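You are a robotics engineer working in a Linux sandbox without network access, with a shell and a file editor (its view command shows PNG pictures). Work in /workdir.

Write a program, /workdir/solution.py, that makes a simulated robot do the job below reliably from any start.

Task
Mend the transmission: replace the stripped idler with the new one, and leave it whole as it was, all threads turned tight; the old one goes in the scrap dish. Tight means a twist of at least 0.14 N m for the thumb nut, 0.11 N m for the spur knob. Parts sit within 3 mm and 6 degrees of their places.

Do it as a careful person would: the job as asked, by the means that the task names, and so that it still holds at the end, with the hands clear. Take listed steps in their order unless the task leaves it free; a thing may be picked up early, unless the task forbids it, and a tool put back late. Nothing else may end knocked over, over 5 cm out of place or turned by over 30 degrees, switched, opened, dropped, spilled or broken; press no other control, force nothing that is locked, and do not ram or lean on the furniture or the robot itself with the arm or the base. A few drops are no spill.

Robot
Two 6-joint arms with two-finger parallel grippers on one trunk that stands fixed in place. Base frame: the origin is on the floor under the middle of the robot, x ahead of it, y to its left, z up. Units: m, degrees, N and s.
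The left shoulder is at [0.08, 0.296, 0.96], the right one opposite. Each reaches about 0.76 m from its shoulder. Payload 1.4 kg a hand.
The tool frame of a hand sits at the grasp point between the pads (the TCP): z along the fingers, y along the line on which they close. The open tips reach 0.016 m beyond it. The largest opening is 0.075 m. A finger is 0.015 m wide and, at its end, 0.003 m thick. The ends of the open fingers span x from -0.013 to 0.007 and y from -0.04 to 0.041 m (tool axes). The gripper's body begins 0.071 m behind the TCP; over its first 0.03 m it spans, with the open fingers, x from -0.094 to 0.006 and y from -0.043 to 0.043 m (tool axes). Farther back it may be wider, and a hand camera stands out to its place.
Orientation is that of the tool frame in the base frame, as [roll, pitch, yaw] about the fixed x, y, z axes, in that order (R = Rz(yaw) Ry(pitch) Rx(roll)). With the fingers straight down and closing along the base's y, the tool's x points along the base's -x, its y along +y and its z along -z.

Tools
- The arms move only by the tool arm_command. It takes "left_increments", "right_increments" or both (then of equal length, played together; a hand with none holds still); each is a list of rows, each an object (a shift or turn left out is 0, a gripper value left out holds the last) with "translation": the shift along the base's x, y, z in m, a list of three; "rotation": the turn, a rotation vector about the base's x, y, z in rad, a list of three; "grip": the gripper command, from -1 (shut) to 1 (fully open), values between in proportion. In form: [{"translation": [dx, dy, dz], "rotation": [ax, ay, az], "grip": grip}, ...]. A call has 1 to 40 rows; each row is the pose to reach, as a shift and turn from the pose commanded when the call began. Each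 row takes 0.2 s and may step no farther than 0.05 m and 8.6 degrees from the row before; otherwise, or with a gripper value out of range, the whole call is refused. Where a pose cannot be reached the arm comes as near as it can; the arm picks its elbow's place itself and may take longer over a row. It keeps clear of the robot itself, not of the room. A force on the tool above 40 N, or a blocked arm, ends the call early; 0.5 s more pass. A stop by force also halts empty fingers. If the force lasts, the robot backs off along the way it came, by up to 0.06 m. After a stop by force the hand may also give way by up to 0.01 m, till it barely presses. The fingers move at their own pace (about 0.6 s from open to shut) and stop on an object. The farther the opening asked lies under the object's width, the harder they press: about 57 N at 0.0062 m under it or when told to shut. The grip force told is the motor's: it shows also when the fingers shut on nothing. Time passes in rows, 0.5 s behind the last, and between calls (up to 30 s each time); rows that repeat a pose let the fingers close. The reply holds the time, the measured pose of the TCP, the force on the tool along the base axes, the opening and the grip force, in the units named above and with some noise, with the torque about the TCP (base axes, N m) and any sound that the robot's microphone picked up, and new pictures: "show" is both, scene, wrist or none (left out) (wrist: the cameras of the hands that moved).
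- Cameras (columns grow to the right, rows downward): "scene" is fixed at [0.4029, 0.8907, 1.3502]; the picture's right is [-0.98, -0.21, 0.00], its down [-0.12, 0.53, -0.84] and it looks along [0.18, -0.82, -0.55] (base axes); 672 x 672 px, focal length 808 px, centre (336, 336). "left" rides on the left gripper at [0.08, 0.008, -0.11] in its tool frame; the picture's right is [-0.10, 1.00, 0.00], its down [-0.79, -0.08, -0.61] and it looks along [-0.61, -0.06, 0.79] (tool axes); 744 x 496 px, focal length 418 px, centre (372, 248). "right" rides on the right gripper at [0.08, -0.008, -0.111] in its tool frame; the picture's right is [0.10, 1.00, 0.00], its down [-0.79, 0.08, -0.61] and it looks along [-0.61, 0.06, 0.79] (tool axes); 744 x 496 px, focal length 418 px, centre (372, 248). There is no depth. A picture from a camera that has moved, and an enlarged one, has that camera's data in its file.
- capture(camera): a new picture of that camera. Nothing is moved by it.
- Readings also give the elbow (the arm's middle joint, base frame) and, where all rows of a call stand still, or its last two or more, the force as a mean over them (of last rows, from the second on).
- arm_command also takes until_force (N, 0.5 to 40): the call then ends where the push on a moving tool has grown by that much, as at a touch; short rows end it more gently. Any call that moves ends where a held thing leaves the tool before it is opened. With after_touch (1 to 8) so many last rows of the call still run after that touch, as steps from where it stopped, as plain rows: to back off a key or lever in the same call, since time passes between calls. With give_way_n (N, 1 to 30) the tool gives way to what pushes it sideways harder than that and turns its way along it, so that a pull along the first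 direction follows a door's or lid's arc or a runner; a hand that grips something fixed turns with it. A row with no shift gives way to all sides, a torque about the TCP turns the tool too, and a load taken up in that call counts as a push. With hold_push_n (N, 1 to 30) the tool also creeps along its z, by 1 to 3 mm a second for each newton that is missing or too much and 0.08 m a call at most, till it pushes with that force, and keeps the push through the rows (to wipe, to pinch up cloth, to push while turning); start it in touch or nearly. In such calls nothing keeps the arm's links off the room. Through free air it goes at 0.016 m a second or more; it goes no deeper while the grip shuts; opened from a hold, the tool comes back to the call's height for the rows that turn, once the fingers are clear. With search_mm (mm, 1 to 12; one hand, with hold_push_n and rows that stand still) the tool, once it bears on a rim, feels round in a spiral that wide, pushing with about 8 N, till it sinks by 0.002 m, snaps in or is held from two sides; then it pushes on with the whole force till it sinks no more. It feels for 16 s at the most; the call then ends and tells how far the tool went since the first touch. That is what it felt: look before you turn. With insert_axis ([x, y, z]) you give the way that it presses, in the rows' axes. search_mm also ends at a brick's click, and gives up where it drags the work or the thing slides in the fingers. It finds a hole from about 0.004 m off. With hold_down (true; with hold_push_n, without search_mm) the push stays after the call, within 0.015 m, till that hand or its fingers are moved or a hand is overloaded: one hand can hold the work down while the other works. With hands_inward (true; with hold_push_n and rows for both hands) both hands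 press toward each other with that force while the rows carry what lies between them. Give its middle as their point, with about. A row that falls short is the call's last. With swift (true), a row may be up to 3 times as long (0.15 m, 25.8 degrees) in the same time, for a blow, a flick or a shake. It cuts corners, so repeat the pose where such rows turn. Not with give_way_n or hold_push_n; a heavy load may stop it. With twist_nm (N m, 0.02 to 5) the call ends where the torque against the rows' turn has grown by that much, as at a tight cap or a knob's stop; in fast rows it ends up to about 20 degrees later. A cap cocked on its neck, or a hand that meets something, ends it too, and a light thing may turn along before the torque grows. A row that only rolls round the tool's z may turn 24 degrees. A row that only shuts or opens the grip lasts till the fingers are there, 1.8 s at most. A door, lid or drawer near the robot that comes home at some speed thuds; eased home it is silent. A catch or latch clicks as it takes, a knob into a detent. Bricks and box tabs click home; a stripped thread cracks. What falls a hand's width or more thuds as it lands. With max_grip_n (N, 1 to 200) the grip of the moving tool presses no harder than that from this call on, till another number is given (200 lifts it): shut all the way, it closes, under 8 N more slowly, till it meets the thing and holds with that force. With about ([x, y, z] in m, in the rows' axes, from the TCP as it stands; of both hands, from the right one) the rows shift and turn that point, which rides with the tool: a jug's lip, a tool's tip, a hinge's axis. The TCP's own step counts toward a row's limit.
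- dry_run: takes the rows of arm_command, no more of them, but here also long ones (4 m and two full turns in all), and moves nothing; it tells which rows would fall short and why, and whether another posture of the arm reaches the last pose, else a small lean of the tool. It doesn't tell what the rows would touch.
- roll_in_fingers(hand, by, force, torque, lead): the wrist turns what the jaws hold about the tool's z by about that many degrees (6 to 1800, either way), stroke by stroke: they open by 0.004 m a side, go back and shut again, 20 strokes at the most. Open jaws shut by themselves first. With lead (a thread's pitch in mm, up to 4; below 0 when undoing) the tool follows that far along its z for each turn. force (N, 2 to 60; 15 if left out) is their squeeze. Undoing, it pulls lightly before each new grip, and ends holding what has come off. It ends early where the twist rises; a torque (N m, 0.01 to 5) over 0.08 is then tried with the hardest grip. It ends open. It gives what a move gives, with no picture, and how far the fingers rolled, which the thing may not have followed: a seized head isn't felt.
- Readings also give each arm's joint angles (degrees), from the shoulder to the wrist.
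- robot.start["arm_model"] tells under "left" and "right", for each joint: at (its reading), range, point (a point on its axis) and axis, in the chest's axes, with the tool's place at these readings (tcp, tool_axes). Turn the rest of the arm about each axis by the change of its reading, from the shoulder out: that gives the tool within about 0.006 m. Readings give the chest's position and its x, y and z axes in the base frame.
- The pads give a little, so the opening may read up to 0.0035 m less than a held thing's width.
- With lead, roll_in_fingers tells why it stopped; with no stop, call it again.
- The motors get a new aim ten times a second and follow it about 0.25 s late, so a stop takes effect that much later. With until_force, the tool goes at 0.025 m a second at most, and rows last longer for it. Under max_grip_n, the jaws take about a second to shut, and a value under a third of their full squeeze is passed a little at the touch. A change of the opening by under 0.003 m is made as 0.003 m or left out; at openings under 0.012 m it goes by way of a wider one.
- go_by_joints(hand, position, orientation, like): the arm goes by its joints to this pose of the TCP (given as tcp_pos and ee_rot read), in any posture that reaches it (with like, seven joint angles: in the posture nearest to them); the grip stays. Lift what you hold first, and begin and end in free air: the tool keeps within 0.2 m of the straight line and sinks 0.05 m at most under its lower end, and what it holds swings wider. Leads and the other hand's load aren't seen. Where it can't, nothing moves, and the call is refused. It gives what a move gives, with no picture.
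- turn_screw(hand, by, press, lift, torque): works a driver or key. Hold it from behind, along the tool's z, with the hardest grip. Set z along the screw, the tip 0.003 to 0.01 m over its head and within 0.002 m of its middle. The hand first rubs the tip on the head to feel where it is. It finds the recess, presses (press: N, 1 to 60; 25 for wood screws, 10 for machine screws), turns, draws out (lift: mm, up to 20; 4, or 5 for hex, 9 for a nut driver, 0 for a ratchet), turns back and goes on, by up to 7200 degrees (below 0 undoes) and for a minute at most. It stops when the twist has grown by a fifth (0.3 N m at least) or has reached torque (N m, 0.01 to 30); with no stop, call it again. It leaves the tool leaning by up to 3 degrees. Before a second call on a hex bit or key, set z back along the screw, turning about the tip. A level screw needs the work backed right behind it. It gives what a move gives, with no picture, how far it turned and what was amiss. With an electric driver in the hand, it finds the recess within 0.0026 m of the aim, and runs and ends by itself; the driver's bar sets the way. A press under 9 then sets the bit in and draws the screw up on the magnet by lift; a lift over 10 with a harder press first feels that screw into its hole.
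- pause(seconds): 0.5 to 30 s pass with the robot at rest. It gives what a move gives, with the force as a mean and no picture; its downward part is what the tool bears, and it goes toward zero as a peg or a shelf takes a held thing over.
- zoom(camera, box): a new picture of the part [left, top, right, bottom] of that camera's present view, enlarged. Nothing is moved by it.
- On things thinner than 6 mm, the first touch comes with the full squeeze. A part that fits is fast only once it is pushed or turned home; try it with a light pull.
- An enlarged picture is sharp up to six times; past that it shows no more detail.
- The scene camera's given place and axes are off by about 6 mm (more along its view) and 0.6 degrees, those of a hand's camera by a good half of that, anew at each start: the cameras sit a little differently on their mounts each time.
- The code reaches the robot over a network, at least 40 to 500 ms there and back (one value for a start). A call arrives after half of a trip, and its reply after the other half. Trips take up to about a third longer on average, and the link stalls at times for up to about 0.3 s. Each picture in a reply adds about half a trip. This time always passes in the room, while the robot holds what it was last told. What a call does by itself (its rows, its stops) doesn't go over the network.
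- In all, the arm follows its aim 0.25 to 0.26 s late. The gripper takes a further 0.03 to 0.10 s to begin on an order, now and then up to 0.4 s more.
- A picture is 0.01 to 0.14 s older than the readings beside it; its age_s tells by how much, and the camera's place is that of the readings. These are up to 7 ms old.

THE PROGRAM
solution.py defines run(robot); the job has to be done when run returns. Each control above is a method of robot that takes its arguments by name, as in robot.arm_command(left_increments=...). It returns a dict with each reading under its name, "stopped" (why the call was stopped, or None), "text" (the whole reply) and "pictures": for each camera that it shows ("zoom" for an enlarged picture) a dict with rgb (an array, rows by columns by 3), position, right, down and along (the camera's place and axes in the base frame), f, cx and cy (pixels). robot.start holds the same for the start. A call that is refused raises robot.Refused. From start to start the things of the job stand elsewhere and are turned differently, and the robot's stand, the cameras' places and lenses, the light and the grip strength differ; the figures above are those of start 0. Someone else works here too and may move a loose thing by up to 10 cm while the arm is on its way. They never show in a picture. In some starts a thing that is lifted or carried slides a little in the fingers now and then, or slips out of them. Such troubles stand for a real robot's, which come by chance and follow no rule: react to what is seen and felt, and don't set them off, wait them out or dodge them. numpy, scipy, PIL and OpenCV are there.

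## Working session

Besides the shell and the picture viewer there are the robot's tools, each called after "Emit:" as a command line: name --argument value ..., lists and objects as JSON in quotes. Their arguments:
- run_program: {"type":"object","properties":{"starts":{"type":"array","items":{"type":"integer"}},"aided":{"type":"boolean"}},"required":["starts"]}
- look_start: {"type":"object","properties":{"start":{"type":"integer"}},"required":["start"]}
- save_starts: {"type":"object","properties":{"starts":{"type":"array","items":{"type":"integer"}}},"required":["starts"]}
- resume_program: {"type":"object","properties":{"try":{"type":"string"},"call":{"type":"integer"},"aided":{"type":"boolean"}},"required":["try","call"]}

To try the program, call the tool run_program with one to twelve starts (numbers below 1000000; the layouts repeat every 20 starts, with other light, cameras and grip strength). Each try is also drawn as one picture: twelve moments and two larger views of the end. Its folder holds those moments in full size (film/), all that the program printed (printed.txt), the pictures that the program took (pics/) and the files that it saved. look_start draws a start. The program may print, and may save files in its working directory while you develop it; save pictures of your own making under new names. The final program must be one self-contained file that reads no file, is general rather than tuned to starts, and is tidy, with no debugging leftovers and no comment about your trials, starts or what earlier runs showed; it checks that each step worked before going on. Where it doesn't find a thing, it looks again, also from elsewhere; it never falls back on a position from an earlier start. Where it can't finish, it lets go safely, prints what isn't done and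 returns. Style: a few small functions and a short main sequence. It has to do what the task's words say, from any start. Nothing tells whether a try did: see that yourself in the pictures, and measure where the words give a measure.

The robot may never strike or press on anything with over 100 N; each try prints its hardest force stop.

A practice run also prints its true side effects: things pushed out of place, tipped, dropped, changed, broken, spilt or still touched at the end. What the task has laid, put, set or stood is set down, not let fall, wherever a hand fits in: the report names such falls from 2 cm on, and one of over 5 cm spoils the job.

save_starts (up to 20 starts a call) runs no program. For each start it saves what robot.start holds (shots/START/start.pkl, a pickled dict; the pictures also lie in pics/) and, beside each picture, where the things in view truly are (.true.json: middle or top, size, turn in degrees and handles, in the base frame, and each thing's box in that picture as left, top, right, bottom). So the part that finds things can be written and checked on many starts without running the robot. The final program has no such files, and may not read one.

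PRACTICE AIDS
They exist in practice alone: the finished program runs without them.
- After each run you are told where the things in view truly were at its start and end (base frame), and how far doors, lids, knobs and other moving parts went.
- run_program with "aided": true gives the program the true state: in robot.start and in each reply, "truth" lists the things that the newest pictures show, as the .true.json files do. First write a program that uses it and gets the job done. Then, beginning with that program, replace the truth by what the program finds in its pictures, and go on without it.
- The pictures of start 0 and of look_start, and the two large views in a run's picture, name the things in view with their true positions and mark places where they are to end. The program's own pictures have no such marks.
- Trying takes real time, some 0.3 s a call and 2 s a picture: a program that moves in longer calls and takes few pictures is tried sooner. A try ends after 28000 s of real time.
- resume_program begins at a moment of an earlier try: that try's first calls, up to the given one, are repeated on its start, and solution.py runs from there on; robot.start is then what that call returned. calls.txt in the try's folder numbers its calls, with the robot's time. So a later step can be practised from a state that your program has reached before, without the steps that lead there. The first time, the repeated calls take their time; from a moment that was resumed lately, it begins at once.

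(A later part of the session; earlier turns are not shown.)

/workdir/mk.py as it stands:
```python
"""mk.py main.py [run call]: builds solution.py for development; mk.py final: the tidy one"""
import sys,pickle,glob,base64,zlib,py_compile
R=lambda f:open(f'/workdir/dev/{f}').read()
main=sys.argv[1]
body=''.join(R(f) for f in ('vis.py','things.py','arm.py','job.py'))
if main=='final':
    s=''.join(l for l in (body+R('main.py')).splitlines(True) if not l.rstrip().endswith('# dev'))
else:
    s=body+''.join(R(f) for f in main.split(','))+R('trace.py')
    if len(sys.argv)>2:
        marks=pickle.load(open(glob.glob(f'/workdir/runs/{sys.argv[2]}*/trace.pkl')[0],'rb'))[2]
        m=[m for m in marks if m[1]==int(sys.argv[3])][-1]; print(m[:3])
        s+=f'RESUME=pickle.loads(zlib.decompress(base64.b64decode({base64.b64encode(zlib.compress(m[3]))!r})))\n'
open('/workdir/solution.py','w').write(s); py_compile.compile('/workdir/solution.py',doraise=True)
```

```bash
cd /workdir && cat dev/job.py
```

```text
# ---------------------------------------------------------------- the bench: getting about and finding things

CARRY = 0.105  # the pads' height at which a held part clears the gearbox
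LEANS = (20, 25, 15, 30, 10, 35)
CELL = 5 * MM
GRID = np.stack(np.meshgrid(np.arange(-0.3, 0.2, CELL), np.arange(-0.4, 0.4, CELL), [0.], indexing='ij'), -1)[:, :, 0]
STATIONS = [np.array([x, y, TABLE]) for x in (0.44, 0.3, 0.58) for y in (0.15, -0.08, 0.36, -0.3)]  # base frame
SIGHT_LINE = np.array([0, -0.28, 1])  # the camera's ray through the part of its picture that the fingers leave free


class Bench:
    def __init__(self, robot):
        self.left, self.right = self.arms = Arm(robot, 'left'), Arm(robot, 'right')
        self.active = self.right
        self.parts, self.dish = make_parts(), Dish('scrap dish')
        self.bare = np.zeros(GRID.shape[:2], bool)

    def gearbox(self):
        return BASE + [solid for part in self.parts if part.fitted for solid in part.placed()]

    def loose(self, but=None):
        apart = (but, self.left.part, self.right.part)
        return [thing for thing in (*self.parts, self.dish)
                if thing.place is not None and not thing.fitted and thing not in apart]

    def holder(self, part):
        return next((arm for arm in self.arms if arm.part is part), None)


def raised(hand, height=CARRY):
    return shifted(hand, Z * max(0, height - apply(hand, GRASP)[2]))


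def can_work(arm, hand):
    return arm.reaches(hand) and arm.reaches(raised(hand), bend=28)


def travel(arm, target, *first):
    arm.go(raised(arm.aim), *first, raised(target), target)


def rest(arm):
    travel(arm, inv(arm.box) @ hand_at(np.array([0.29, 0.45 if arm.side == 'left' else -0.45, TABLE + 0.2]), 0, 12))


def use(bench, arm):
    """Takes the other arm out of the way."""
    if bench.active is not arm:
        rest(bench.active)
        bench.active = arm
    return arm


def easy_yaws(arm, point, yaws=None):
    """Yaws for the hand at a point, the easiest for the arm first."""
    way = point - apply(inv(arm.box), arm.points[0])
    bearing = np.degrees(np.arctan2(way[1], way[0]))
    return sorted((yaw for yaw in yaws or range(-120, 121, 15) if abs(yaw - bearing) < 115),
                  key=lambda yaw: abs(yaw - 0.7 * bearing))


def viewpoint(arm, point, distance):
    """A pose from which the arm's camera sees a point of the table, or None."""
    for yaw in easy_yaws(arm, point)[:9]:
        for lean in (12, 20, 30, 3):
            hand = hand_at(np.zeros(3), yaw, lean)
            hand = shifted(hand, point - apply(hand @ arm.lens, distance * SIGHT_LINE / norm(SIGHT_LINE)))
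            if apply(hand, GRASP)[2] >= CARRY and arm.reaches(hand):
                return hand
    return None


def hide(picture, points):
    picture.hide(apply(inv(picture.pose), points))


def sight(bench, arm, rough=False):
    """Takes a picture. Where it shows the gearbox, the arm learns from it where its hand truly is."""
    picture = arm.look()
    if arm.part:
        hide(picture, apply(arm.load, arm.part.corners))
    if picture.shows(picture.project(apply(inv(picture.pose), BASE[2].corners()))).mean() > 0.2:
        spread, search = ((0.02, 0.06), 0.04) if rough else ((4 * MM, 0.015), 8 * MM)
        seen, share = locate(picture, bench.gearbox(), [np.eye(4)], spread, search)
        if share > 0.6:
            arm.learn(seen)
            picture.pose = arm.tool @ arm.lens
    return picture


def scan(bench, arm, rough=False):
    """Takes a picture and notes where it shows bare table."""
    picture = sight(bench, arm, rough)
    pixels = picture.project(apply(inv(picture.pose), GRID))
    steep = norm((GRID - picture.pose[:3, 3])[..., :2], axis=-1) < 1.8 * picture.pose[2, 3]
    wood = cv2.medianBlur((picture.colours() == WOOD).astype(np.uint8), 5)
    bench.bare = np.where(picture.shows(pixels) & steep, picture.sample(wood, pixels) > 0, bench.bare)
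    return picture


def scan_at(bench, arm, point, distance, rough=False):
    """Goes to scan a point of the table, if the arm can."""
    view = viewpoint(arm, np.array(point), distance)
    if view is None:
        return None
    travel(use(bench, arm), view)
    return scan(bench, arm, rough)


def find_gearbox(bench):
    arm, spur = use(bench, bench.left), bench.parts[1]
    for station in STATIONS:
        view = viewpoint(arm, apply(inv(arm.box), station), 0.36)
        if view is None:
            continue
        travel(arm, view)
        picture = arm.look()
        for point in blobs(picture, spur.colour, spur.seat[2, 3], spur.radius, on_wood=False):
            guesses = [pose(point) @ spin(yaw) @ pose(-spur.seat[:3, 3] * (1, 1, 0)) for yaw in range(0, 360, 15)]
            seen, share = locate(picture, bench.gearbox(), guesses, (0.01, 0.05), 0.015)
            if share > 0.7:
                level = pose(seen[:3, 3] * (1, 1, 0)) @ spin(spin_of(seen))
                arm.box, arm.aim = arm.box @ level, inv(level) @ arm.aim
                arm.learn(inv(level) @ seen)
                return
    raise Mishap('the gearbox was not found')


def survey(bench):
    """Has both arms look at the gearbox and at the table about it from several sides."""
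    left, right = bench.arms
    for point in ((-0.02, 0.16, 0), (-0.08, 0.03, 0)):
        scan_at(bench, left, point, 0.33)
    for point, yaw in (((-0.05, 0, 0.11), -20), ((0, 0.03, 0.11), -70)):
        for hand in [hand for lean in LEANS if left.reaches(hand := hand_at(np.array(point), yaw, lean))][:1]:
            travel(use(bench, left), hand)
            scan(bench, left)
    right.box, right.doubt[6:, 6:] = left.box, left.doubt[6:, 6:]
    right.aim = right.tool
    for distance in (0.5, 0.42, 0.34, 0.26):
        scan_at(bench, right, (0, -0.04, 0), distance, rough=True)


def spins(place, period, step):
    """Guesses at the turn of a thing that is the same again after its period."""
    return [place @ spin(angle) for angle in np.arange(-period / 2, period / 2 - 0.1, step)] if period else [place]


def spot(bench, picture, thing):
    """Notes where the picture shows a loose thing, and tells whether it does."""
    hide(picture, np.vstack([solid.corners() for solid in BASE[:1]]))
    hide(picture, np.vstack([solid.corners() for solid in bench.gearbox()[2:]]))
    for other in bench.loose(but=thing):
        if other.colour == thing.colour and other.radius < 0.03:
            hide(picture, apply(other.place, other.corners))
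    before = spin(0 if thing.place is None else spin_of(thing.place))
    fits = [locate(picture, thing.solids, spins(pose(point) @ before, min(thing.period, 180), 12), (6 * MM, 0.04),
                   0.6 * thing.radius) for point in blobs(picture, thing.colour, 0.7 * thing.height, thing.radius)]
    place, share = max(fits, key=lambda found: found[1], default=(None, 0))
    if share > 0.62:
        top = picture.project(apply(inv(picture.pose) @ place, thing.height * Z))
        thing.place = pose(picture.at_height(top, thing.height) * (1, 1, 0)) @ spin(spin_of(place))
    return share > 0.62


def search(bench, thing):
    """Looks for a loose thing where it was last, then from station to station."""
    last = np.array([-0.05, -0.15, 0]) if thing.place is None else thing.place[:3, 3] * (1, 1, 0)
    stations = [apply(inv(bench.left.box), station) * (1, 1, 0) for station in STATIONS]
    for point in sorted([last, *stations], key=lambda point: norm(point - last)):
        for arm in sorted(bench.arms, key=lambda arm: arm is not bench.active):
            picture = scan_at(bench, arm, point, 0.33)
            if picture and spot(bench, picture, thing):
                say('found', thing.name, thing.place[:3, 3] * 1e3, spin_of(thing.place), err(bench, thing))  # dev
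                return
            if picture:
                break
    raise Mishap(f'the {thing.name} was not found')


# ---------------------------------------------------------------- choosing how to hold

def is_clear(bench, arm, hand, part):
    """Whether the open hand and its camera's view of the pads stay clear of all else."""
    outline = np.vstack([finger_edges(part.opening)[::4, :3], BODY, CAMERA, np.linspace(GRASP, arm.lens[:3, 3], 30)[4:]])
    points = apply(hand, outline)
    solids = bench.gearbox() + [solid for thing in bench.loose(but=part) for solid in thing.placed()]
    return not any(solid.covers(points, 5 * MM) for solid in solids)


def stance(bench, arm, lean, part, point, yaws=None):
    """A pose in which the arm can hold the part with its foot on this point, or None."""
    hands = (hand_at(point + part.grasp, yaw, lean) for yaw in easy_yaws(arm, point, yaws)[:11])
    return next((hand for hand in hands if can_work(arm, hand) and is_clear(bench, arm, hand, part)), None)


def grip_yaws(part):
    """The yaws from which a loose part can be gripped; None if any will do."""
    return [(spin_of(part.place) + part.yaws[0] + 180) % 360 - 180] if part.period == 360 else None


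def seat_yaws(arm, lean, part):
    return [yaw for yaw in part.yaws if can_work(arm, hand_at(apply(part.seat, part.grasp), yaw, lean))]


def fitters(bench, part):
    """The ways (arm, lean) to work on the part at its seat, the best first."""
    counts = {lean: min(len(seat_yaws(bench.left, lean, part)), 8) for lean in LEANS}
    if not any(counts.values()):
        raise Mishap(f'the seat of the {part.name} is out of reach')
    return [(bench.left, lean) for lean in sorted(LEANS, key=lambda lean: -counts[lean])
            if counts[lean] > 0.6 * max(counts.values())]


def room(bench):
    """How far each point of the grid lies from all that is not bare table."""
    free = cv2.distanceTransform(np.pad(bench.bare, 1).astype(np.uint8), cv2.DIST_L2, 5)[1:-1, 1:-1] * CELL
    for thing in bench.loose():
        free = np.minimum(free, norm(GRID - thing.place[:3, 3], axis=-1) - thing.radius)
    return free


def parking(bench, arm, part, takers):
    """A cell of the grid where the held part has room and one of the takers can reach it, and a yaw for the hand."""
    best = (-0.1, 0.05, 0) if takers[0][0] is arm else apply(inv(arm.box), (0.33, 0, TABLE))
    for margin in (25 * MM, 12 * MM):
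        cells = [tuple(3 * cell) for cell in np.argwhere(room(bench)[::3, ::3] > part.radius + margin)]
        for cell in sorted(cells, key=lambda cell: norm(GRID[cell] - best)):
            hand = stance(bench, arm, arm.lean, part, GRID[cell])
            if hand is not None and any(stance(bench, *taker, part, GRID[cell]) is not None for taker in takers[:3]):
                return cell, spin_of(hand)
    raise Mishap(f'no room was found for the {part.name}')


# ---------------------------------------------------------------- picking up and setting down

SHUT = 0.


def inspect(arm, part, guess, spread, search, ground=WOOD):
    """The pose of a part near the fingers, from an enlarged picture, or None."""
    picture = arm.look(apply(guess, 0.7 * part.height * Z), part.radius + search + 4 * MM)
    pitch = part.teeth and 360 / part.teeth
    place, share = locate(picture, part.detail, spins(guess, pitch, pitch / 6), spread, search, ground)
    if isinstance(part, Spur):
        bore = locate(picture, HEXAGON, spins(place, 60, 10), (0.2 * MM, 0.03), 0.3 * MM)[0]
        place = place @ spin(spin_of(inv(place) @ bore))
    return place if share > 0.5 else None


def close_in(arm, part, hand):
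    """Lowers the open fingers about a part. On a gear their tips come to rest on its face."""
    above = shifted(hand, 0.013 * Z)
    arm.go(above)
    arm.settle(above, 1.3 * MM)
    arm.go(shifted(arm.aim, -0.013 * Z), speed=0.15)
    arm.settle(hand, tries=8, axes=(1, 1, 0 if part.teeth else 0.6))
    if part.teeth:
        arm.go(shifted(arm.aim, -7 * MM * Z), speed=0.1)


def grip(arm, part, place):
    """Shuts the fingers on a part that stands at this place."""
    arm.go(SHUT, max_grip_n=50)
    say('grip', part.name, arm=arm)  # dev
    if abs(arm.width - part.width) > 2.5 * MM:
        raise Mishap(f'the fingers missed the {part.name}')
    held = inv(arm.tool) @ place
    arm.part, arm.held = part, shifted(held, -Y * apply(held, part.grasp)[1])


def check_grip(arm):
    """Looks how the part now sits in the fingers."""
    place = inspect(arm, arm.part, arm.load, (2 * MM, 0.05), 4 * MM, GREY)
    if place is None:
        raise Mishap(f'the {arm.part.name} does not sit well in the fingers')
    say('in hand', arm.part.name, gap(arm.load, place) * [1e3, 1e3, 1e3, 57.3, 57.3, 57.3], err(arm, arm.part, place))  # dev
    arm.held = inv(arm.tool) @ place


def release(arm):
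    part, arm.part = arm.part, None
    arm.go(arm.aim, arm.aim, part.opening)
    arm.go(shifted(arm.aim, 0.03 * Z))


def carrying(arm, place, yaw, period=0):
    """The tool's pose, at about this yaw, that has the held part at a place, but for a turn by its period."""
    angle = yaw - spin_of(place @ inv(arm.held))
    angle = (angle + 180) % 360 - 180
    return place @ spin(round(angle / period) * period if period else angle) @ inv(arm.held)


def pick(bench, arm, lean, part):
    hand = stance(bench, arm, lean, part, part.place[:3, 3], grip_yaws(part))
    use(bench, arm).lean = lean
    travel(arm, shifted(hand, 0.03 * Z), part.opening)
    place = inspect(arm, part, part.place, (4 * MM, 0.02), 0.012)
    if place is None:
        search(bench, part)
        return
    say('seen', part.name, gap(part.place, place) * [1e3, 1e3, 1e3, 57.3, 57.3, 57.3], err(arm, part, place))  # dev
    yaw = spin_of(hand) + (spin_of(inv(part.place) @ place) if part.period == 360 else 0)
    place = pose(place[:3, 3]) @ spin(spin_of(place))
    close_in(arm, part, hand_at(apply(place, part.grasp), yaw, lean))
    grip(arm, part, place)
    arm.go(shifted(arm.aim, 0.03 * Z))


def set_down(arm, place, yaw):
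    """Lowers the held part until the surface at this place bears it, and lets go."""
    part = arm.part
    check_grip(arm)
    arm.go(shifted(carrying(arm, place, yaw), 0.012 * Z), speed=0.4)
    heights = [arm.load[2, 3] - place[2, 3]]
    while (len(heights) < 4 or heights[-4] - heights[-1] > 2.5 * MM) and heights[-1] > -0.02:
        arm.go(shifted(arm.aim, -4 * MM * Z))
        heights.append(arm.load[2, 3] - place[2, 3])
    arm.go(shifted(arm.aim, 7 * MM * Z))
    say('down', part.name, arm.load[:3, 3] * 1e3, np.array(heights) * 1e3, arm=arm)  # dev
    if not -0.02 < heights[-1] < 0.012:
        raise Mishap(f'the {part.name} did not come to rest where it should')
    part.place = pose(np.r_[arm.load[:2, 3], place[2, 3]]) @ spin(spin_of(arm.load))
    release(arm)


def park(bench, part, takers):
    """Sets the held part on the table, at a place that a last look shows to be bare."""
    arm = use(bench, bench.holder(part))
    for _ in range(5):
        cell, yaw = parking(bench, arm, part, takers)
        travel(arm, shifted(carrying(arm, pose(GRID[cell]), yaw), 0.06 * Z))
        scan(bench, arm)
        say('park', part.name, GRID[cell] * 1e3, yaw, room(bench)[cell] * 1e3)  # dev
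        if room(bench)[cell] > part.radius + 8 * MM:
            set_down(arm, pose(GRID[cell]), yaw)
            return
    raise Mishap(f'no bare place was found for the {part.name}')


# ---------------------------------------------------------------- taking off

PITCH, THREAD = 1 * MM, 6 * MM
PLAY = 2.5 * MM  # a part that seems no higher than this above its seat is on it


def above_seat(part):
    return part.place[2, 3] - part.seat[2, 3]


def look_at_post(bench, arm, part):
    """Tells whether a fitted part shows on its post, and notes how high it sits."""
    sight(bench, arm)
    truths(part.name[-3:])  # dev
    place = inspect(arm, part, part.place, (2 * MM, 0.02), 5 * MM, GREY)
    if place is None:
        say('height: not seen', part.name)  # dev
        return False
    eye = (arm.tool @ arm.lens)[:3, 3]
    ray, post = apply(place, part.height * Z) - eye, part.seat[:3, 3] - eye
    height = ray[2] * (post[:2] @ ray[:2]) / (ray[:2] @ ray[:2]) - post[2] - part.height
    say('height', part.name, height * 1e3, (place[:3, 3] - part.seat[:3, 3]) * 1e3)  # dev
    part.place = shifted(part.seat, Z * (height if height > PLAY else 0))
    return True


def take_hold(bench, part, way):
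    """Grips a fitted part, ready to turn it left (way 1) or right (-1). Gives the arm and the turn's end yaws."""
    arm, lean = fitters(bench, part)[0]
    use(bench, arm).lean = lean
    yaws = seat_yaws(arm, lean, part)[::way]
    say('take hold', part.name, arm.lean, yaws)  # dev
    travel(arm, hand_at(apply(part.place, part.grasp) + 0.025 * Z, yaws[0], lean), part.opening)
    seen = look_at_post(bench, arm, part)
    close_in(arm, part, hand_at(apply(part.place, part.grasp), yaws[0], lean))
    part.fitted = seen
    grip(arm, part, part.place)
    part.fitted = True
    return arm, yaws[0], yaws[-1]


def arc(point, start, end, lean):
    return [hand_at(point, yaw, lean) for yaw in np.linspace(start, end, int(abs(end - start) / 8) + 2)[1:]]


def stroke(arm, part, first, last, **options):
    """Turns the gripped part along its thread, and tells whether twist_nm ended that."""
    stopped = arm.go(*arc(apply(part.place, part.grasp), first, last, arm.lean), **options)
    height = above_seat(part) + PITCH * (spin_of(arm.tool) - first) / 360
    part.place = shifted(part.seat, Z * np.clip(height, 0, THREAD))
    return stopped


def swing_back(arm, part, yaw):
    """Opens the fingers, turns them back about the part and grips it again."""
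    point, arm.part = apply(part.place, part.grasp), None
    arm.go(arm.aim, arm.aim, part.opening, *arc(point, spin_of(arm.aim), yaw, arm.lean))
    arm.settle(hand_at(point, yaw, arm.lean), 1.5 * MM, tries=3)
    grip(arm, part, part.place)


def comes_off(arm):
    """Pulls lightly on the gripped part, and tells whether it follows. If not, the pull is taken back."""
    aim, height = arm.aim, arm.tool[2, 3]
    for pull, rise in ((0.014, 0.0035), (0.026, 0.012)):
        arm.go(shifted(aim, pull * Z))
        say('pull', (arm.tool[2, 3] - height) * 1e3, arm=arm)  # dev
        if arm.tool[2, 3] - height < rise:
            arm.aim = aim
            return False
    return True


def unscrew(arm, part, first, last):
    for _ in range(int(2 * THREAD / PITCH * 360 / (last - first))):
        stroke(arm, part, first, last)
        if above_seat(part) > THREAD - 0.01 * MM and comes_off(arm):
            return
        swing_back(arm, part, first)
    raise Mishap(f'the {part.name} does not come off')


def take_off(bench, part):
    arm, first, last = take_hold(bench, part, 1)
    if part.twist:
        unscrew(arm, part, first, last)
    part.fitted = False
    arm.go(raised(arm.aim), speed=0.15)


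def fetch(bench, part, takers):
    """Gets the part into the hand of one of the takers (arm, lean), by way of the table if need be."""
    anyone = [(arm, lean) for arm in bench.arms for lean in LEANS]
    for _ in range(8):
        arm = bench.holder(part)
        if arm and (arm, arm.lean) in takers:
            checkpoint(bench, 'holding ' + part.name)  # dev
            return use(bench, arm)
        if arm:
            park(bench, part, takers)
        elif part.fitted:
            take_off(bench, part)
        else:
            point, yaws = part.place[:3, 3], grip_yaws(part)
            able = next((way for way in takers + anyone if stance(bench, *way, part, point, yaws) is not None), None)
            pick(bench, *able, part) if able else search(bench, part)
    raise Mishap(f'the {part.name} could not be picked up')


def lay_aside(bench, part):
    takers = fitters(bench, part)
    fetch(bench, part, takers)
    park(bench, part, takers)


def over_dish(bench, arm, lean, part):
    """A pose in which the arm can hold the part on the dish's floor, or None."""
    floor = bench.dish.place[:3, 3] + 4 * MM * Z
    hands = (hand_at(floor + part.grasp, yaw, lean) for yaw in easy_yaws(arm, floor)[:11])
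    return next((hand for hand in hands if can_work(arm, hand)), None)


def scrap(bench, part):
    dish = bench.dish
    search(bench, dish)
    takers = [(arm, lean) for arm in bench.arms for lean in LEANS[:4] if over_dish(bench, arm, lean, part) is not None]
    if not takers:
        raise Mishap(f'the {dish.name} is out of reach')
    arm = fetch(bench, part, takers)
    floor, yaw = pose(dish.place[:3, 3] + 4 * MM * Z), spin_of(over_dish(bench, arm, arm.lean, part))
    travel(arm, shifted(carrying(arm, floor, yaw), 0.06 * Z))
    place, share = locate(sight(bench, arm), dish.solids, [dish.place], (6 * MM, 0.02), 0.02)
    say('dish', share, gap(dish.place, place)[:3] * 1e3)  # dev
    if share < 0.55:
        raise Mishap(f'the {dish.name} is no longer where it was')
    set_down(arm, shifted(floor, gap(dish.place, place)[:3] * (1, 1, 0)), yaw)
    if inspect(arm, part, part.place, (4 * MM, 0.02), 0.012, RED) is None:
        raise Mishap(f'the {part.name} does not show in the {dish.name}')


# ---------------------------------------------------------------- putting on

def feel_home(bench, arm, hand):
    """Lowers the held part until the tool is at this pose. Where it is borne too early, it feels about in a spiral.

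    The part is turned to and fro all the while, so that friction lets it slide.
    """
    part, stuck, height = arm.part, 0, arm.tool[2, 3] - hand[2, 3]
    for k in range(50):
        turns = stuck // 2
        offset = 0.55 * MM * np.sqrt(turns) * np.array([np.cos(2.4 * turns), np.sin(2.4 * turns), 0])
        aim = moved(arm.aim, 0.6 * gap(arm.tool, shifted(hand, offset)))
        aim[2, 3] = arm.tool[2, 3] - (1 if stuck else 5) * MM
        arm.go(*(turned(aim, arm.load[:3, 3], side * part.rock) for side in (1, -1)), aim, press=5 if stuck else 0)
        before = arm.load[:3, 3]  # dev
        if part.twist or part.teeth and stuck:
            sight(bench, arm)
        last, height = height, arm.tool[2, 3] - hand[2, 3]
        say('  feel', k, stuck, before * 1e3, arm.load[:3, 3] * 1e3, height * 1e3, arm=arm)  # dev
        if last - height < MM:
            if stuck and height < 2 * MM and norm(gap(arm.tool, hand)[:2]) < 3.5 * MM:
                arm.go(aim)
                return
            stuck += 1
    raise Mishap(f'the {part.name} does not go home')


def put_on(bench, part):
    arm = fetch(bench, part, fitters(bench, part))
    yaws = seat_yaws(arm, arm.lean, part)
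    home = shifted(part.seat, THREAD * Z) if part.twist else part.seat

    def over(height, aside=0.):
        return carrying(arm, shifted(home, (0, aside, height - home[2, 3])), yaws[len(yaws) // 2], part.period)
    travel(arm, over(0.085))
    sight(bench, arm)
    check_grip(arm)
    if isinstance(part, Idler):  # on its way down it has to pass the shaft
        arm.go(over(0.06, -2.5 * MM))
        arm.settle(over(0.06, -2.5 * MM), 1.5 * MM)
    arm.go(shifted(arm.aim, Z * (part.post + 6 * MM - arm.load[2, 3])), speed=0.15)
    sight(bench, arm)
    arm.settle(over(part.post + 4 * MM))
    checkpoint(bench, 'over ' + part.name)  # dev
    feel_home(bench, arm, over(home[2, 3]))
    part.fitted, part.place = True, home
    release(arm)
    if not look_at_post(bench, arm, part):
        part.place = shifted(home, 2 * PLAY * Z)
    if not is_on(part):
        raise Mishap(f'the {part.name} is not on its seat')


def is_on(part):
    return part.fitted and above_seat(part) < PLAY + (THREAD if part.twist else 0)


def tighten(bench, part):
    """Turns a part down its thread until it has borne its twist in two strokes running."""
    arm, first, last = take_hold(bench, part, -1)
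    stops = 0
    for _ in range(int(2 * THREAD / PITCH * 360 / (first - last))):
        stops = stops + 1 if stroke(arm, part, first, last, press=3, twist_nm=part.twist) else 0
        say('stroke', stops, spin_of(arm.tool), part.place[2, 3] * 1e3, arm=arm)  # dev
        if stops == 2:
            break
        swing_back(arm, part, first)
    release(arm)
    if stops < 2 or not look_at_post(bench, arm, part) or above_seat(part) > PLAY:
        raise Mishap(f'the {part.name} does not get tight on its seat')


def refit(bench, part):
    if not is_on(part):
        put_on(bench, part)
    if part.twist:
        tighten(bench, part)
```

```bash
cd /workdir && cat dev/main0.py dev/trace.py
```

```text
# ---------------------------------------------------------------- the job

def recover(bench):
    """Lifts the hand clear after a mishap. A loose part that it still holds stays in it."""
    arm = bench.active
    if not arm.part or arm.part.fitted or arm.width < 0.6 * arm.part.width:
        arm.part = None
        arm.go(min(OPEN, max(arm.width + 0.012, 0.02)))
    arm.go(raised(arm.aim), speed=0.15)
    arm.anchor()


def attempt(bench, step, *things):
    for tries in range(3):
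        try:
            if tries:
                recover(bench)
            return step(bench, *things)
        except Mishap as mishap:
            say('MISHAP', mishap, arm=bench.active)  # dev
            bench.active.look()  # dev
            bench.active.robot.capture(camera='scene')  # dev
            truths('')  # dev
    raise Mishap('gave up')


def plan(bench):
    knob, spur, near, far, cover, old, new = bench.parts
    return [(find_gearbox,), (survey,), (search, new), (search, bench.dish),
            *((lay_aside, part) for part in (knob, spur, near, far, cover)), (scrap, old),
            *((refit, part) for part in (new, cover, near, far, spur, knob))]


def run(robot):
    bench = Bench(robot)
    for k, (step, *things) in enumerate(plan(bench)):
        if skip(bench, k): continue  # dev
        attempt(bench, step, *things)
    rest(bench.active)


# ---- development aids
import pickle, base64, zlib, time
np.set_printoptions(precision=1,suppress=True,linewidth=200)
TR=[]; NCALL=[0]; STEP=[0]; SPY=[None]; RESUME=None
def trace(kind,**k):
    p=k.pop('picture'); k['png']=cv2.imencode('.png',p.rgb[...,::-1])[1]; k['free']=cv2.imencode('.png',p.free)[1]; k['cam']=(p.f,p.centre,p.pose)
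    k['solids']=[dict(s.__dict__) for s in k['solids']]
    k['kind']=kind;k['call']=NCALL[0];k['step']=STEP[0];TR.append(k)
    g=min(k['guesses'],key=lambda g:norm(turn_of(p.pose@k['view']@inv(g)))); c=k['pivot']
    print(f"[{NCALL[0]}] #{len(TR)-1} n{len(k['solids'])} f{p.f:.0f} share {k['share']:.2f} d",(apply(p.pose@k['view'],c)-apply(g,c))*1e3,np.degrees(turn_of(p.pose@k['view']@inv(g))))
class Spy:
    def __init__(s,r): s.r=r; s.start=r.start; s.Refused=r.Refused; s.log=[]; s.truth={}; s.marks=[]; s.see(r.start)
    def see(s,o):
        if o.get('truth'): s.last=o['truth']
        for t in o.get('truth') or []:
            if 'cover' in t['name'] and 'origin' not in s.truth: s.truth['origin']=np.array([*t['centre'][:2],0.74])
    def __getattr__(s,n):
        f=getattr(s.r,n)
        def g(**k):
            o=f(**k); NCALL[0]+=1; s.see(o)
            s.log.append((NCALL[0],n,k,{a:b for a,b in o.items() if a not in('pictures',)}))
            if o.get('stopped'): print(f'[{NCALL[0]}] STOPPED',o['stopped'])
            for l in o['text'].split('\n'):
                if n not in ('zoom','capture','dry_run') and not l.startswith(('t:','left_','right_','left joints','right joints','chest','stop')): print(f'[{NCALL[0]}] text:',l[:300])
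            return o
        return g
def say(*a,arm=None):
    a=[round(float(x),1) if isinstance(x,(float,np.floating)) else x for x in a]
    if arm is not None:
        r=arm.reply; c=gap(arm.aim,arm.tool); s=arm.side
        a+=[f'| {s[0]} t{r["t"]:.0f} pads',apply(arm.tool,GRASP)*1e3,'lag',c[:3]*1e3,f'{np.degrees(c[5]):.1f} F',np.array(r[s+'_wrist_force']),f'Tz {arm.twist:.2f} w {arm.width*1e3:.1f} sq {r[s+"_grasp_force"]}']
    print(f'[{NCALL[0]}]',*a)
def err(_,thing,place=None):
    s=SPY[0]; place=thing.place if place is None else place
    if 'origin' not in s.truth: return ''
    key={'new idler':'idler','cover':'transmission cover'}.get(thing.name,'thumb nut' if 'nut' in thing.name else thing.name)
    c=apply(place,thing.height/2*Z)
    ts=sorted([t for t in s.last if t['name']==key],key=lambda t:norm(t['centre']-s.truth['origin']-c))
    if not ts: return 'no truth'
    return f"err {(c-(ts[0]['centre']-s.truth['origin']))*1e3} yaw {ts[0]['yaw']} tilt {ts[0]['tilt']}"
def truths(*names):
    s=SPY[0]
    if 'origin' in s.truth: print('   truth',*[f"{t['name']} {(t['centre']-s.truth['origin'])*1e3} {t['yaw']} {t['tilt']};" for t in s.last if 'centre' in t and any(n in t['name'] for n in names)])
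def checkpoint(bench,name):
    s=SPY[0]; things=[*bench.parts,bench.dish]
    arms=[{**{k:v for k,v in vars(a).items() if k not in('robot','part','reply')},'part':a.part and things.index(a.part),'reply':{k:v for k,v in a.reply.items() if k not in('pictures','arm_model')}} for a in bench.arms]
    state=dict(arms=arms,things=[{k:v for k,v in vars(t).items() if k in('fitted','place','seat')} for t in things],bare=bench.bare,active=bench.arms.index(bench.active),step=STEP[0],call=NCALL[0],truth=s.truth)
    s.marks.append((name,NCALL[0],STEP[0],pickle.dumps(state))); print(f'[{NCALL[0]}] == {name}')
def skip(bench,k):
    if RESUME and k<RESUME['step']: return True
    STEP[0]=k; checkpoint(bench,f'step {k}'); return False
_run,_Bench=run,Bench
def Bench(robot):
    if not RESUME: return _Bench(robot)
    b=_Bench.__new__(_Bench); b.parts,b.dish=make_parts(),Dish('scrap dish'); things=[*b.parts,b.dish]
    for t,d in zip(things,RESUME['things']): vars(t).update(d)
    b.arms=[]
    for d in RESUME['arms']:
        a=Arm.__new__(Arm); vars(a).update(d); a.robot=robot; a.part=None if d['part'] is None else things[d['part']]; b.arms.append(a)
    b.left,b.right=b.arms; b.bare=RESUME['bare']; b.active=b.arms[RESUME['active']]; NCALL[0]=RESUME['call']; robot.truth=RESUME['truth']; robot.last=[]
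    return b
def run(robot):
    s=SPY[0]=Spy(robot)
    import sys,io,traceback
    out=sys.stdout; sys.stdout=io.StringIO()
    try: _run(s)
    except Exception: traceback.print_exc(file=sys.stdout); print('FAILED at step',STEP[0])
    finally:
        txt=sys.stdout.getvalue(); sys.stdout=out; open('log.txt','w').write(txt)
        pickle.dump((TR,s.log,s.marks),open('trace.pkl','wb'))
        print('\n'.join(l[:110] for l in txt.split('\n') if any(w in l for w in ('MISHAP','FAILED','Error','text:')))[-700:])
```

```bash
cd /workdir && python3 mk.py main0.py
```

```text
(no output)
```

Emit:
run_program --starts '[0,1,3,7]' --aided true

```text
start 0: the program ran to its end; ended at 1921 s after 892 calls; force stops 0; side effects: none; picture: runs/025_start0/film.png
truly, at the start (base frame, m): idler middle [0.559, 0.036, 0.749], turned 127.0 degrees; transmission cover middle [0.56, 0.202, 0.775], turned -90.0 degrees; spur gear middle [0.56, 0.232, 0.796], turned -90.0 degrees; thumb nut middle [0.56, 0.272, 0.793], turned -90.0 degrees; thumb nut middle [0.56, 0.132, 0.793], turned -90.0 degrees; spur knob middle [0.56, 0.232, 0.81], turned -90.0 degrees; gear scrap top [0.528, -0.086, 0.744], turned -138.0 degrees; scrap dish middle [0.528, -0.086, 0.752], turned -138.0 degrees
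truly, at the end (base frame, m): transmission cover middle [0.561, 0.201, 0.775], turned -90.0 degrees; spur gear middle [0.56, 0.232, 0.796], turned -85.0 degrees; thumb nut middle [0.56, 0.272, 0.793], turned -55.0 degrees; thumb nut middle [0.56, 0.132, 0.793], turned -54.0 degrees; spur knob middle [0.56, 0.232, 0.81], turned -36.0 degrees; stripped idler middle [0.535, -0.088, 0.753], turned -49.0 degrees; gear scrap top [0.529, -0.086, 0.744], turned -138.0 degrees

start 1: the program ran to its end; ended at 1602 s after 782 calls; force stops 0; side effects: none; picture: runs/025_start1/film.png
truly, at the start (base frame, m): idler middle [0.286, 0.04, 0.749], turned -134.0 degrees; transmission cover middle [0.41, 0.102, 0.775], turned -90.0 degrees; spur gear middle [0.41, 0.132, 0.796], turned -90.0 degrees; thumb nut middle [0.41, 0.172, 0.793], turned -90.0 degrees; thumb nut middle [0.41, 0.032, 0.793], turned -90.0 degrees; spur knob middle [0.41, 0.132, 0.81], turned -90.0 degrees; gear scrap top [0.442, -0.207, 0.744], turned -76.0 degrees; scrap dish middle [0.442, -0.207, 0.752], turned -76.0 degrees
truly, at the end (base frame, m): transmission cover middle [0.409, 0.102, 0.775], turned -90.0 degrees; spur gear middle [0.409, 0.132, 0.796], turned -88.0 degrees; thumb nut middle [0.41, 0.172, 0.793], turned -46.0 degrees; thumb nut middle [0.41, 0.032, 0.793], turned -38.0 degrees; spur knob middle [0.41, 0.132, 0.81], turned -16.0 degrees; stripped idler middle [0.447, -0.208, 0.753], turned -47.0 degrees; gear scrap top [0.442, -0.207, 0.744], turned -76.0 degrees; scrap dish middle [0.442, -0.207, 0.752], turned -76.0 degrees

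start 3: the program ran to its end; ended at 1645 s after 780 calls; force stops 0; side effects: none; picture: runs/025_start3/film.png
truly, at the start (base frame, m): idler middle [0.337, 0.302, 0.749], turned -113.0 degrees; transmission cover middle [0.51, 0.202, 0.775], turned -90.0 degrees; spur gear middle [0.51, 0.232, 0.796], turned -90.0 degrees; thumb nut middle [0.51, 0.272, 0.793], turned -90.0 degrees; thumb nut middle [0.51, 0.132, 0.793], turned -90.0 degrees; spur knob middle [0.51, 0.232, 0.81], turned -90.0 degrees; gear scrap top [0.498, -0.032, 0.744], turned 52.0 degrees; scrap dish middle [0.498, -0.032, 0.752], turned 52.0 degrees
truly, at the end (base frame, m): transmission cover middle [0.51, 0.202, 0.775], turned -90.0 degrees; spur gear middle [0.51, 0.232, 0.796], turned -89.0 degrees; thumb nut middle [0.51, 0.272, 0.793], turned -58.0 degrees; thumb nut middle [0.51, 0.132, 0.793], turned -40.0 degrees; spur knob middle [0.51, 0.232, 0.81], turned -146.0 degrees; stripped idler middle [0.5, -0.036, 0.753], turned -34.0 degrees; gear scrap top [0.498, -0.032, 0.744], turned 52.0 degrees

start 7: the program ran to its end; ended at 1540 s after 721 calls; force stops 1, the hardest at 42 N; side effects: none; picture: runs/025_start7/film.png
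truly, at the start (base frame, m): idler middle [0.324, -0.003, 0.749], turned 34.0 degrees; transmission cover middle [0.36, 0.152, 0.775], turned -90.0 degrees; spur gear middle [0.36, 0.182, 0.796], turned -90.0 degrees; thumb nut middle [0.36, 0.222, 0.793], turned -90.0 degrees; thumb nut middle [0.36, 0.082, 0.793], turned -90.0 degrees; spur knob middle [0.36, 0.182, 0.81], turned -90.0 degrees; gear scrap top [0.462, -0.045, 0.744], turned -99.0 degrees; scrap dish middle [0.462, -0.045, 0.752], turned -99.0 degrees; leaflet middle [0.639, 0.17, 0.873], turned -87.0 degrees
truly, at the end (base frame, m): transmission cover middle [0.361, 0.152, 0.775], turned -90.0 degrees; spur gear middle [0.36, 0.182, 0.796], turned -89.0 degrees; thumb nut middle [0.36, 0.222, 0.793], turned -61.0 degrees; thumb nut middle [0.36, 0.082, 0.793], turned -49.0 degrees; spur knob middle [0.36, 0.182, 0.81], turned -141.0 degrees; stripped idler middle [0.466, -0.049, 0.753], turned -34.0 degrees; gear scrap top [0.462, -0.045, 0.744], turned -99.0 degrees
[271] MISHAP the left arm stopped in row 1 (left hand): the force on the tool passed its limit at 42 N (the re
```

View /workdir/runs/025_start7/film.png

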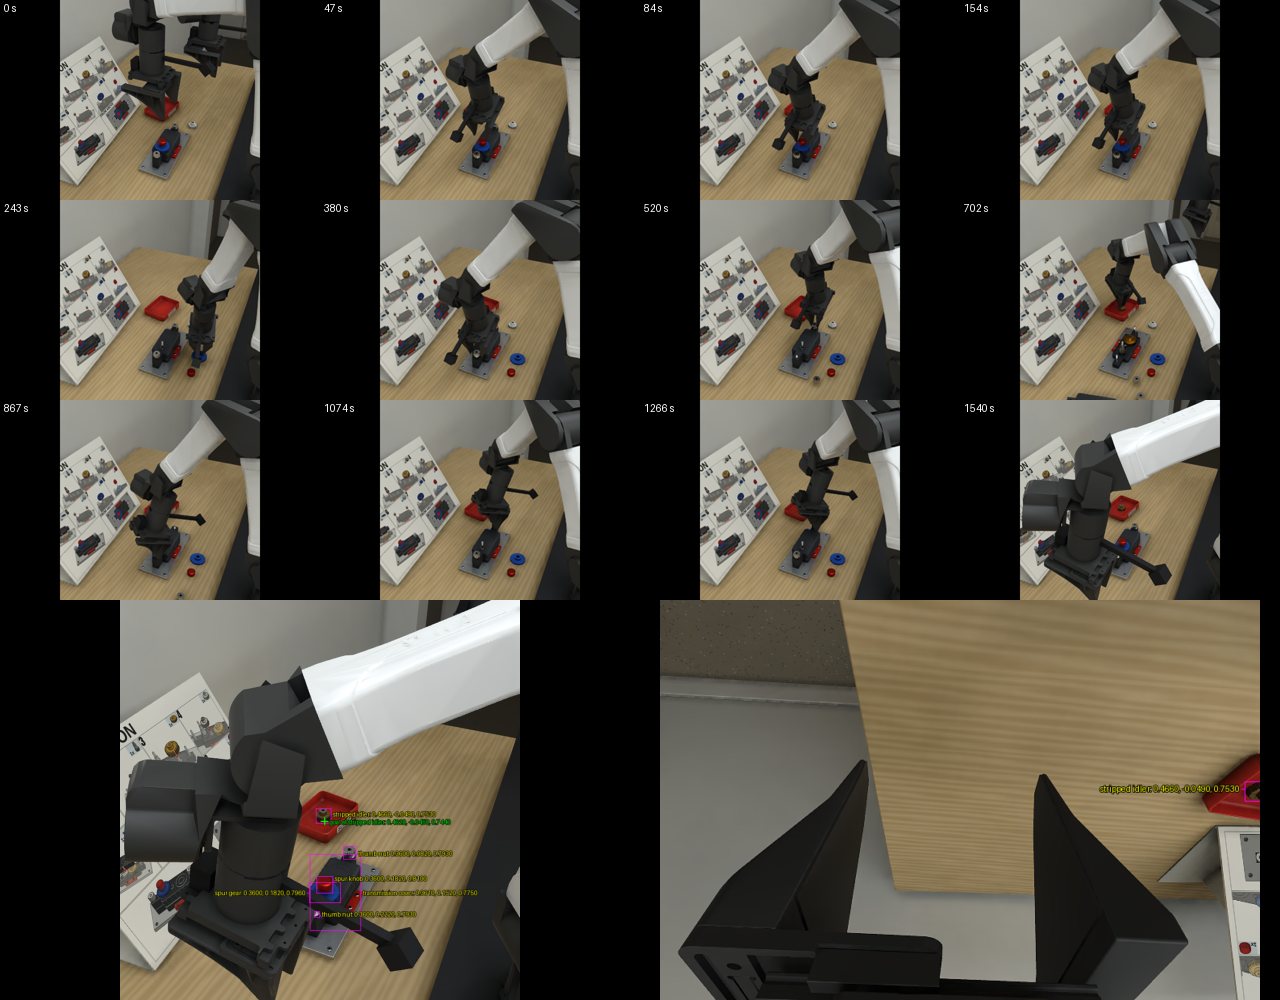

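```bash
cd /workdir && grep -n -B25 -A14 MISHAP runs/025_start7/log.txt | cut -c1-330; cat runs/025_start7/printed.txt | head -30; ls runs/025_start7
```

```text
112-[209] grip right thumb nut | l t460 pads [  0.7 -70.2  56.7] lag [ 0.6 -0.2 -0.2] 0.2 F [-1.1  0.7  0.5] Tz -0.03 w 18.2 sq 53.9
113-[212] grip right thumb nut | l t470 pads [  0.9 -70.8  57. ] lag [ 0.8 -0.8 -0.3] 0.2 F [-1.1  1.8  0.7] Tz 0.00 w 18.6 sq 54.4
114-[215] grip right thumb nut | l t480 pads [  0.8 -70.   57.8] lag [ 0.8 -0.   0.1] -0.1 F [ 1.6 -0.5  0.4] Tz -0.04 w 18.2 sq 53.7
115-[218] grip right thumb nut | l t490 pads [  0.7 -70.6  58.4] lag [ 0.6 -0.6  0.4] 0.3 F [-0.6  0.5  0.6] Tz 0.00 w 18.6 sq 54.3
116-[221] grip right thumb nut | l t500 pads [  0.9 -70.5  58.1] lag [ 0.9 -0.4 -0.3] 0.2 F [-0.1  0.1  1.1] Tz 0.01 w 18.2 sq 53.8
117-[224] grip right thumb nut | l t510 pads [  0.6 -70.4  57.9] lag [ 0.5 -0.3 -0.8] -0.0 F [-1.3  0.5  0. ] Tz 0.01 w 18.6 sq 53.6
118-[227] grip right thumb nut | l t520 pads [  1.  -70.1  58.7] lag [ 1.  -0.1 -0.4] 0.1 F [0.  0.1 2.1] Tz 0.03 w 18.2 sq 54.3
119-[230] grip right thumb nut | l t530 pads [  0.9 -70.6  59.6] lag [ 0.8 -0.6  0.1] 0.2 F [-1.1 -0.6  0.2] Tz 0.02 w 18.6 sq 53.7
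120-[233] grip right thumb nut | l t540 pads [  1.  -70.2  59. ] lag [ 0.9 -0.2 -0.8] -0.1 F [-1.1  0.9 -0.7] Tz 0.02 w 18.2 sq 53.8
121-[237] grip right thumb nut | l t551 pads [  0.9 -70.7  60.5] lag [ 1.1 -1.5  0.6] -0.1 F [0.6 0.  0.5] Tz 0.03 w 18.6 sq 53.8
122-[240] grip right thumb nut | l t561 pads [  1.  -70.2  60.4] lag [ 0.9 -0.1 -0.2] -0.2 F [-2.4  0.6  0.6] Tz -0.01 w 18.2 sq 53.7
123-[243] grip right thumb nut | l t571 pads [  0.7 -70.7  60.6] lag [ 0.6 -0.7 -0.4] -0.0 F [-1.6 -0.2 -0.5] Tz 0.09 w 18.6 sq 54.1
124-[246] grip right thumb nut | l t581 pads [  0.9 -71.   61.2] lag [ 0.8 -1.  -0.2] 0.2 F [-0.1  0.2  0.2] Tz 0.03 w 18.2 sq 54.2
125-[249] grip right thumb nut | l t591 pads [  0.9 -70.7  61.7] lag [ 0.8 -0.7 -0. ] 0.0 F [-0.8  0.4 -0.3] Tz -0.04 w 18.6 sq 54.2
126-[252] grip right thumb nut | l t601 pads [  0.9 -70.5  62.4] lag [ 0.8 -0.5  0.3] 0.2 F [-1.3  0.3  0.4] Tz 0.05 w 18.2 sq 54.7
127-[254] pull 2.5 | l t606 pads [  1.4 -66.3  66. ] lag [  1.4   3.6 -10.2] 0.3 F [ 1.6 -0.4 -1.9] Tz -0.06 w 18.2 sq 53.8
128-[256] grip right thumb nut | l t612 pads [  1.4 -71.2  62.2] lag [ 1.3 -1.1 -0.3] 0.1 F [-0.3  0.6 -0.4] Tz 0.04 w 18.6 sq 54.1
129-[258] pull 8.1 | l t617 pads [  0.5 -64.8  70.4] lag [ 0.5  5.  -6.1] 0.0 F [ 0.4  0.3 -1.9] Tz -0.05 w 18.6 sq 54.0
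130-[259] pull 21.2 | l t618 pads [  0.8 -66.7  83.6] lag [ 0.8  3.2 -5. ] -0.2 F [ 2.  -1.1 -2.1] Tz -0.04 w 18.6 sq 53.8
131-[260] == holding right thumb nut
132-[262] #38 n20 f418 share 0.98 d [-2.1  1.5 -2.3] [0.1 0.4 0.1]
133-[262] park right thumb nut [-105.  140.    0.] -75.0 43.0
134-[263] #39 n2 f2049 share 0.86 d [-0.1  0.6  0.3] [-0.5 -0.7  0.1]
135-[263] in hand right thumb nut [-0.   0.5  0.3 -0.5 -0.7  0.1] err [ 1.  -1.6 -0.5] yaw -85.0 tilt 1
136-[271] STOPPED stopped in row 1 (left hand): the force on the tool passed its limit at 42 N (the readings are from after the stop); the commanded pose is now the measured one
137:[271] MISHAP the left arm stopped in row 1 (left hand): the force on the tool passed its limit at 42 N (the readings are from after the stop); the commanded pose is now the measured one | l t632 pads [-108.1  137.1    9.7] lag [0. 0. 0.] 0.0 F [-0.4  0.3  3.4] Tz 0.01 w 18.6 sq 54.1
138-   truth idler [ -36. -155.    9.] 34.0 0; transmission cover [ 1.  0. 35.] -90.0 0; spur gear [-102.  -11.    7.] -105.0 0; thumb nut [-73.  95.   7.] -66.0 0; thumb nut [-106.  142.    8.] -84.0 1; spur knob [-102.   51.    7.] 154.0 0; scrap dish [ 102. -197.   12.] -99.0 0; leaflet [279.  18. 133.] -87.0 0;
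139-[275] == holding right thumb nut
140-[277] #40 n20 f418 share 0.97 d [-0.1  0.6  0.5] [0.  0.1 0. ]
141-[277] park right thumb nut [-105.  140.    0.] -75.0 43.9
142-[278] #41 n2 f2049 share 0.91 d [-0.  -0.   1.1] [-0.2 -0.2  0. ]
143-[278] in hand right thumb nut [ 0.  -0.1  1.1 -0.2 -0.2  0. ] err [ 0.7 -2.  -1. ] yaw -86.0 tilt 0
144-[286] down right thumb nut [-104.   139.4   -0.3] [13.3  8.3  4.   0.9 -0.3 -0.7 -1.4] | l t646 pads [-103.5  137.7    8.5] lag [ 1.  -0.5  4.7] 0.1 F [-3.7  2.1  8.6] Tz -0.09 w 18.2 sq 53.6
145-[288] == step 8
146-[288] take hold cover 20 [-90]
147-[290] #42 n20 f418 share 0.97 d [ 1.7 -2.2  0.4] [-0.3  0.6 -0.1]
148-   truth transmission cover [ 1.  0. 35.] -90.0 0;
149-[291] #43 n2 f449 share 0.81 d [ 0.  -0.4  0.3] [ 0.1 -0.1 -0. ]
150-[291] height cover 0.6 [ 0.1 -0.3  0.3]
151-[296] grip cover | l t658 pads [-0.3  0.4 38. ] lag [0.6 0.7 2.3] 0.1 F [0.5 0.2 1.5] Tz 0.02 w 54.3 sq 54.0
[271] MISHAP the left arm stopped in row 1 (left hand): the force on the tool passed its limit at 42 N (the re
calls.txt
film
film.png
log.txt
pics
printed.txt
solution.py
trace.pkl
```

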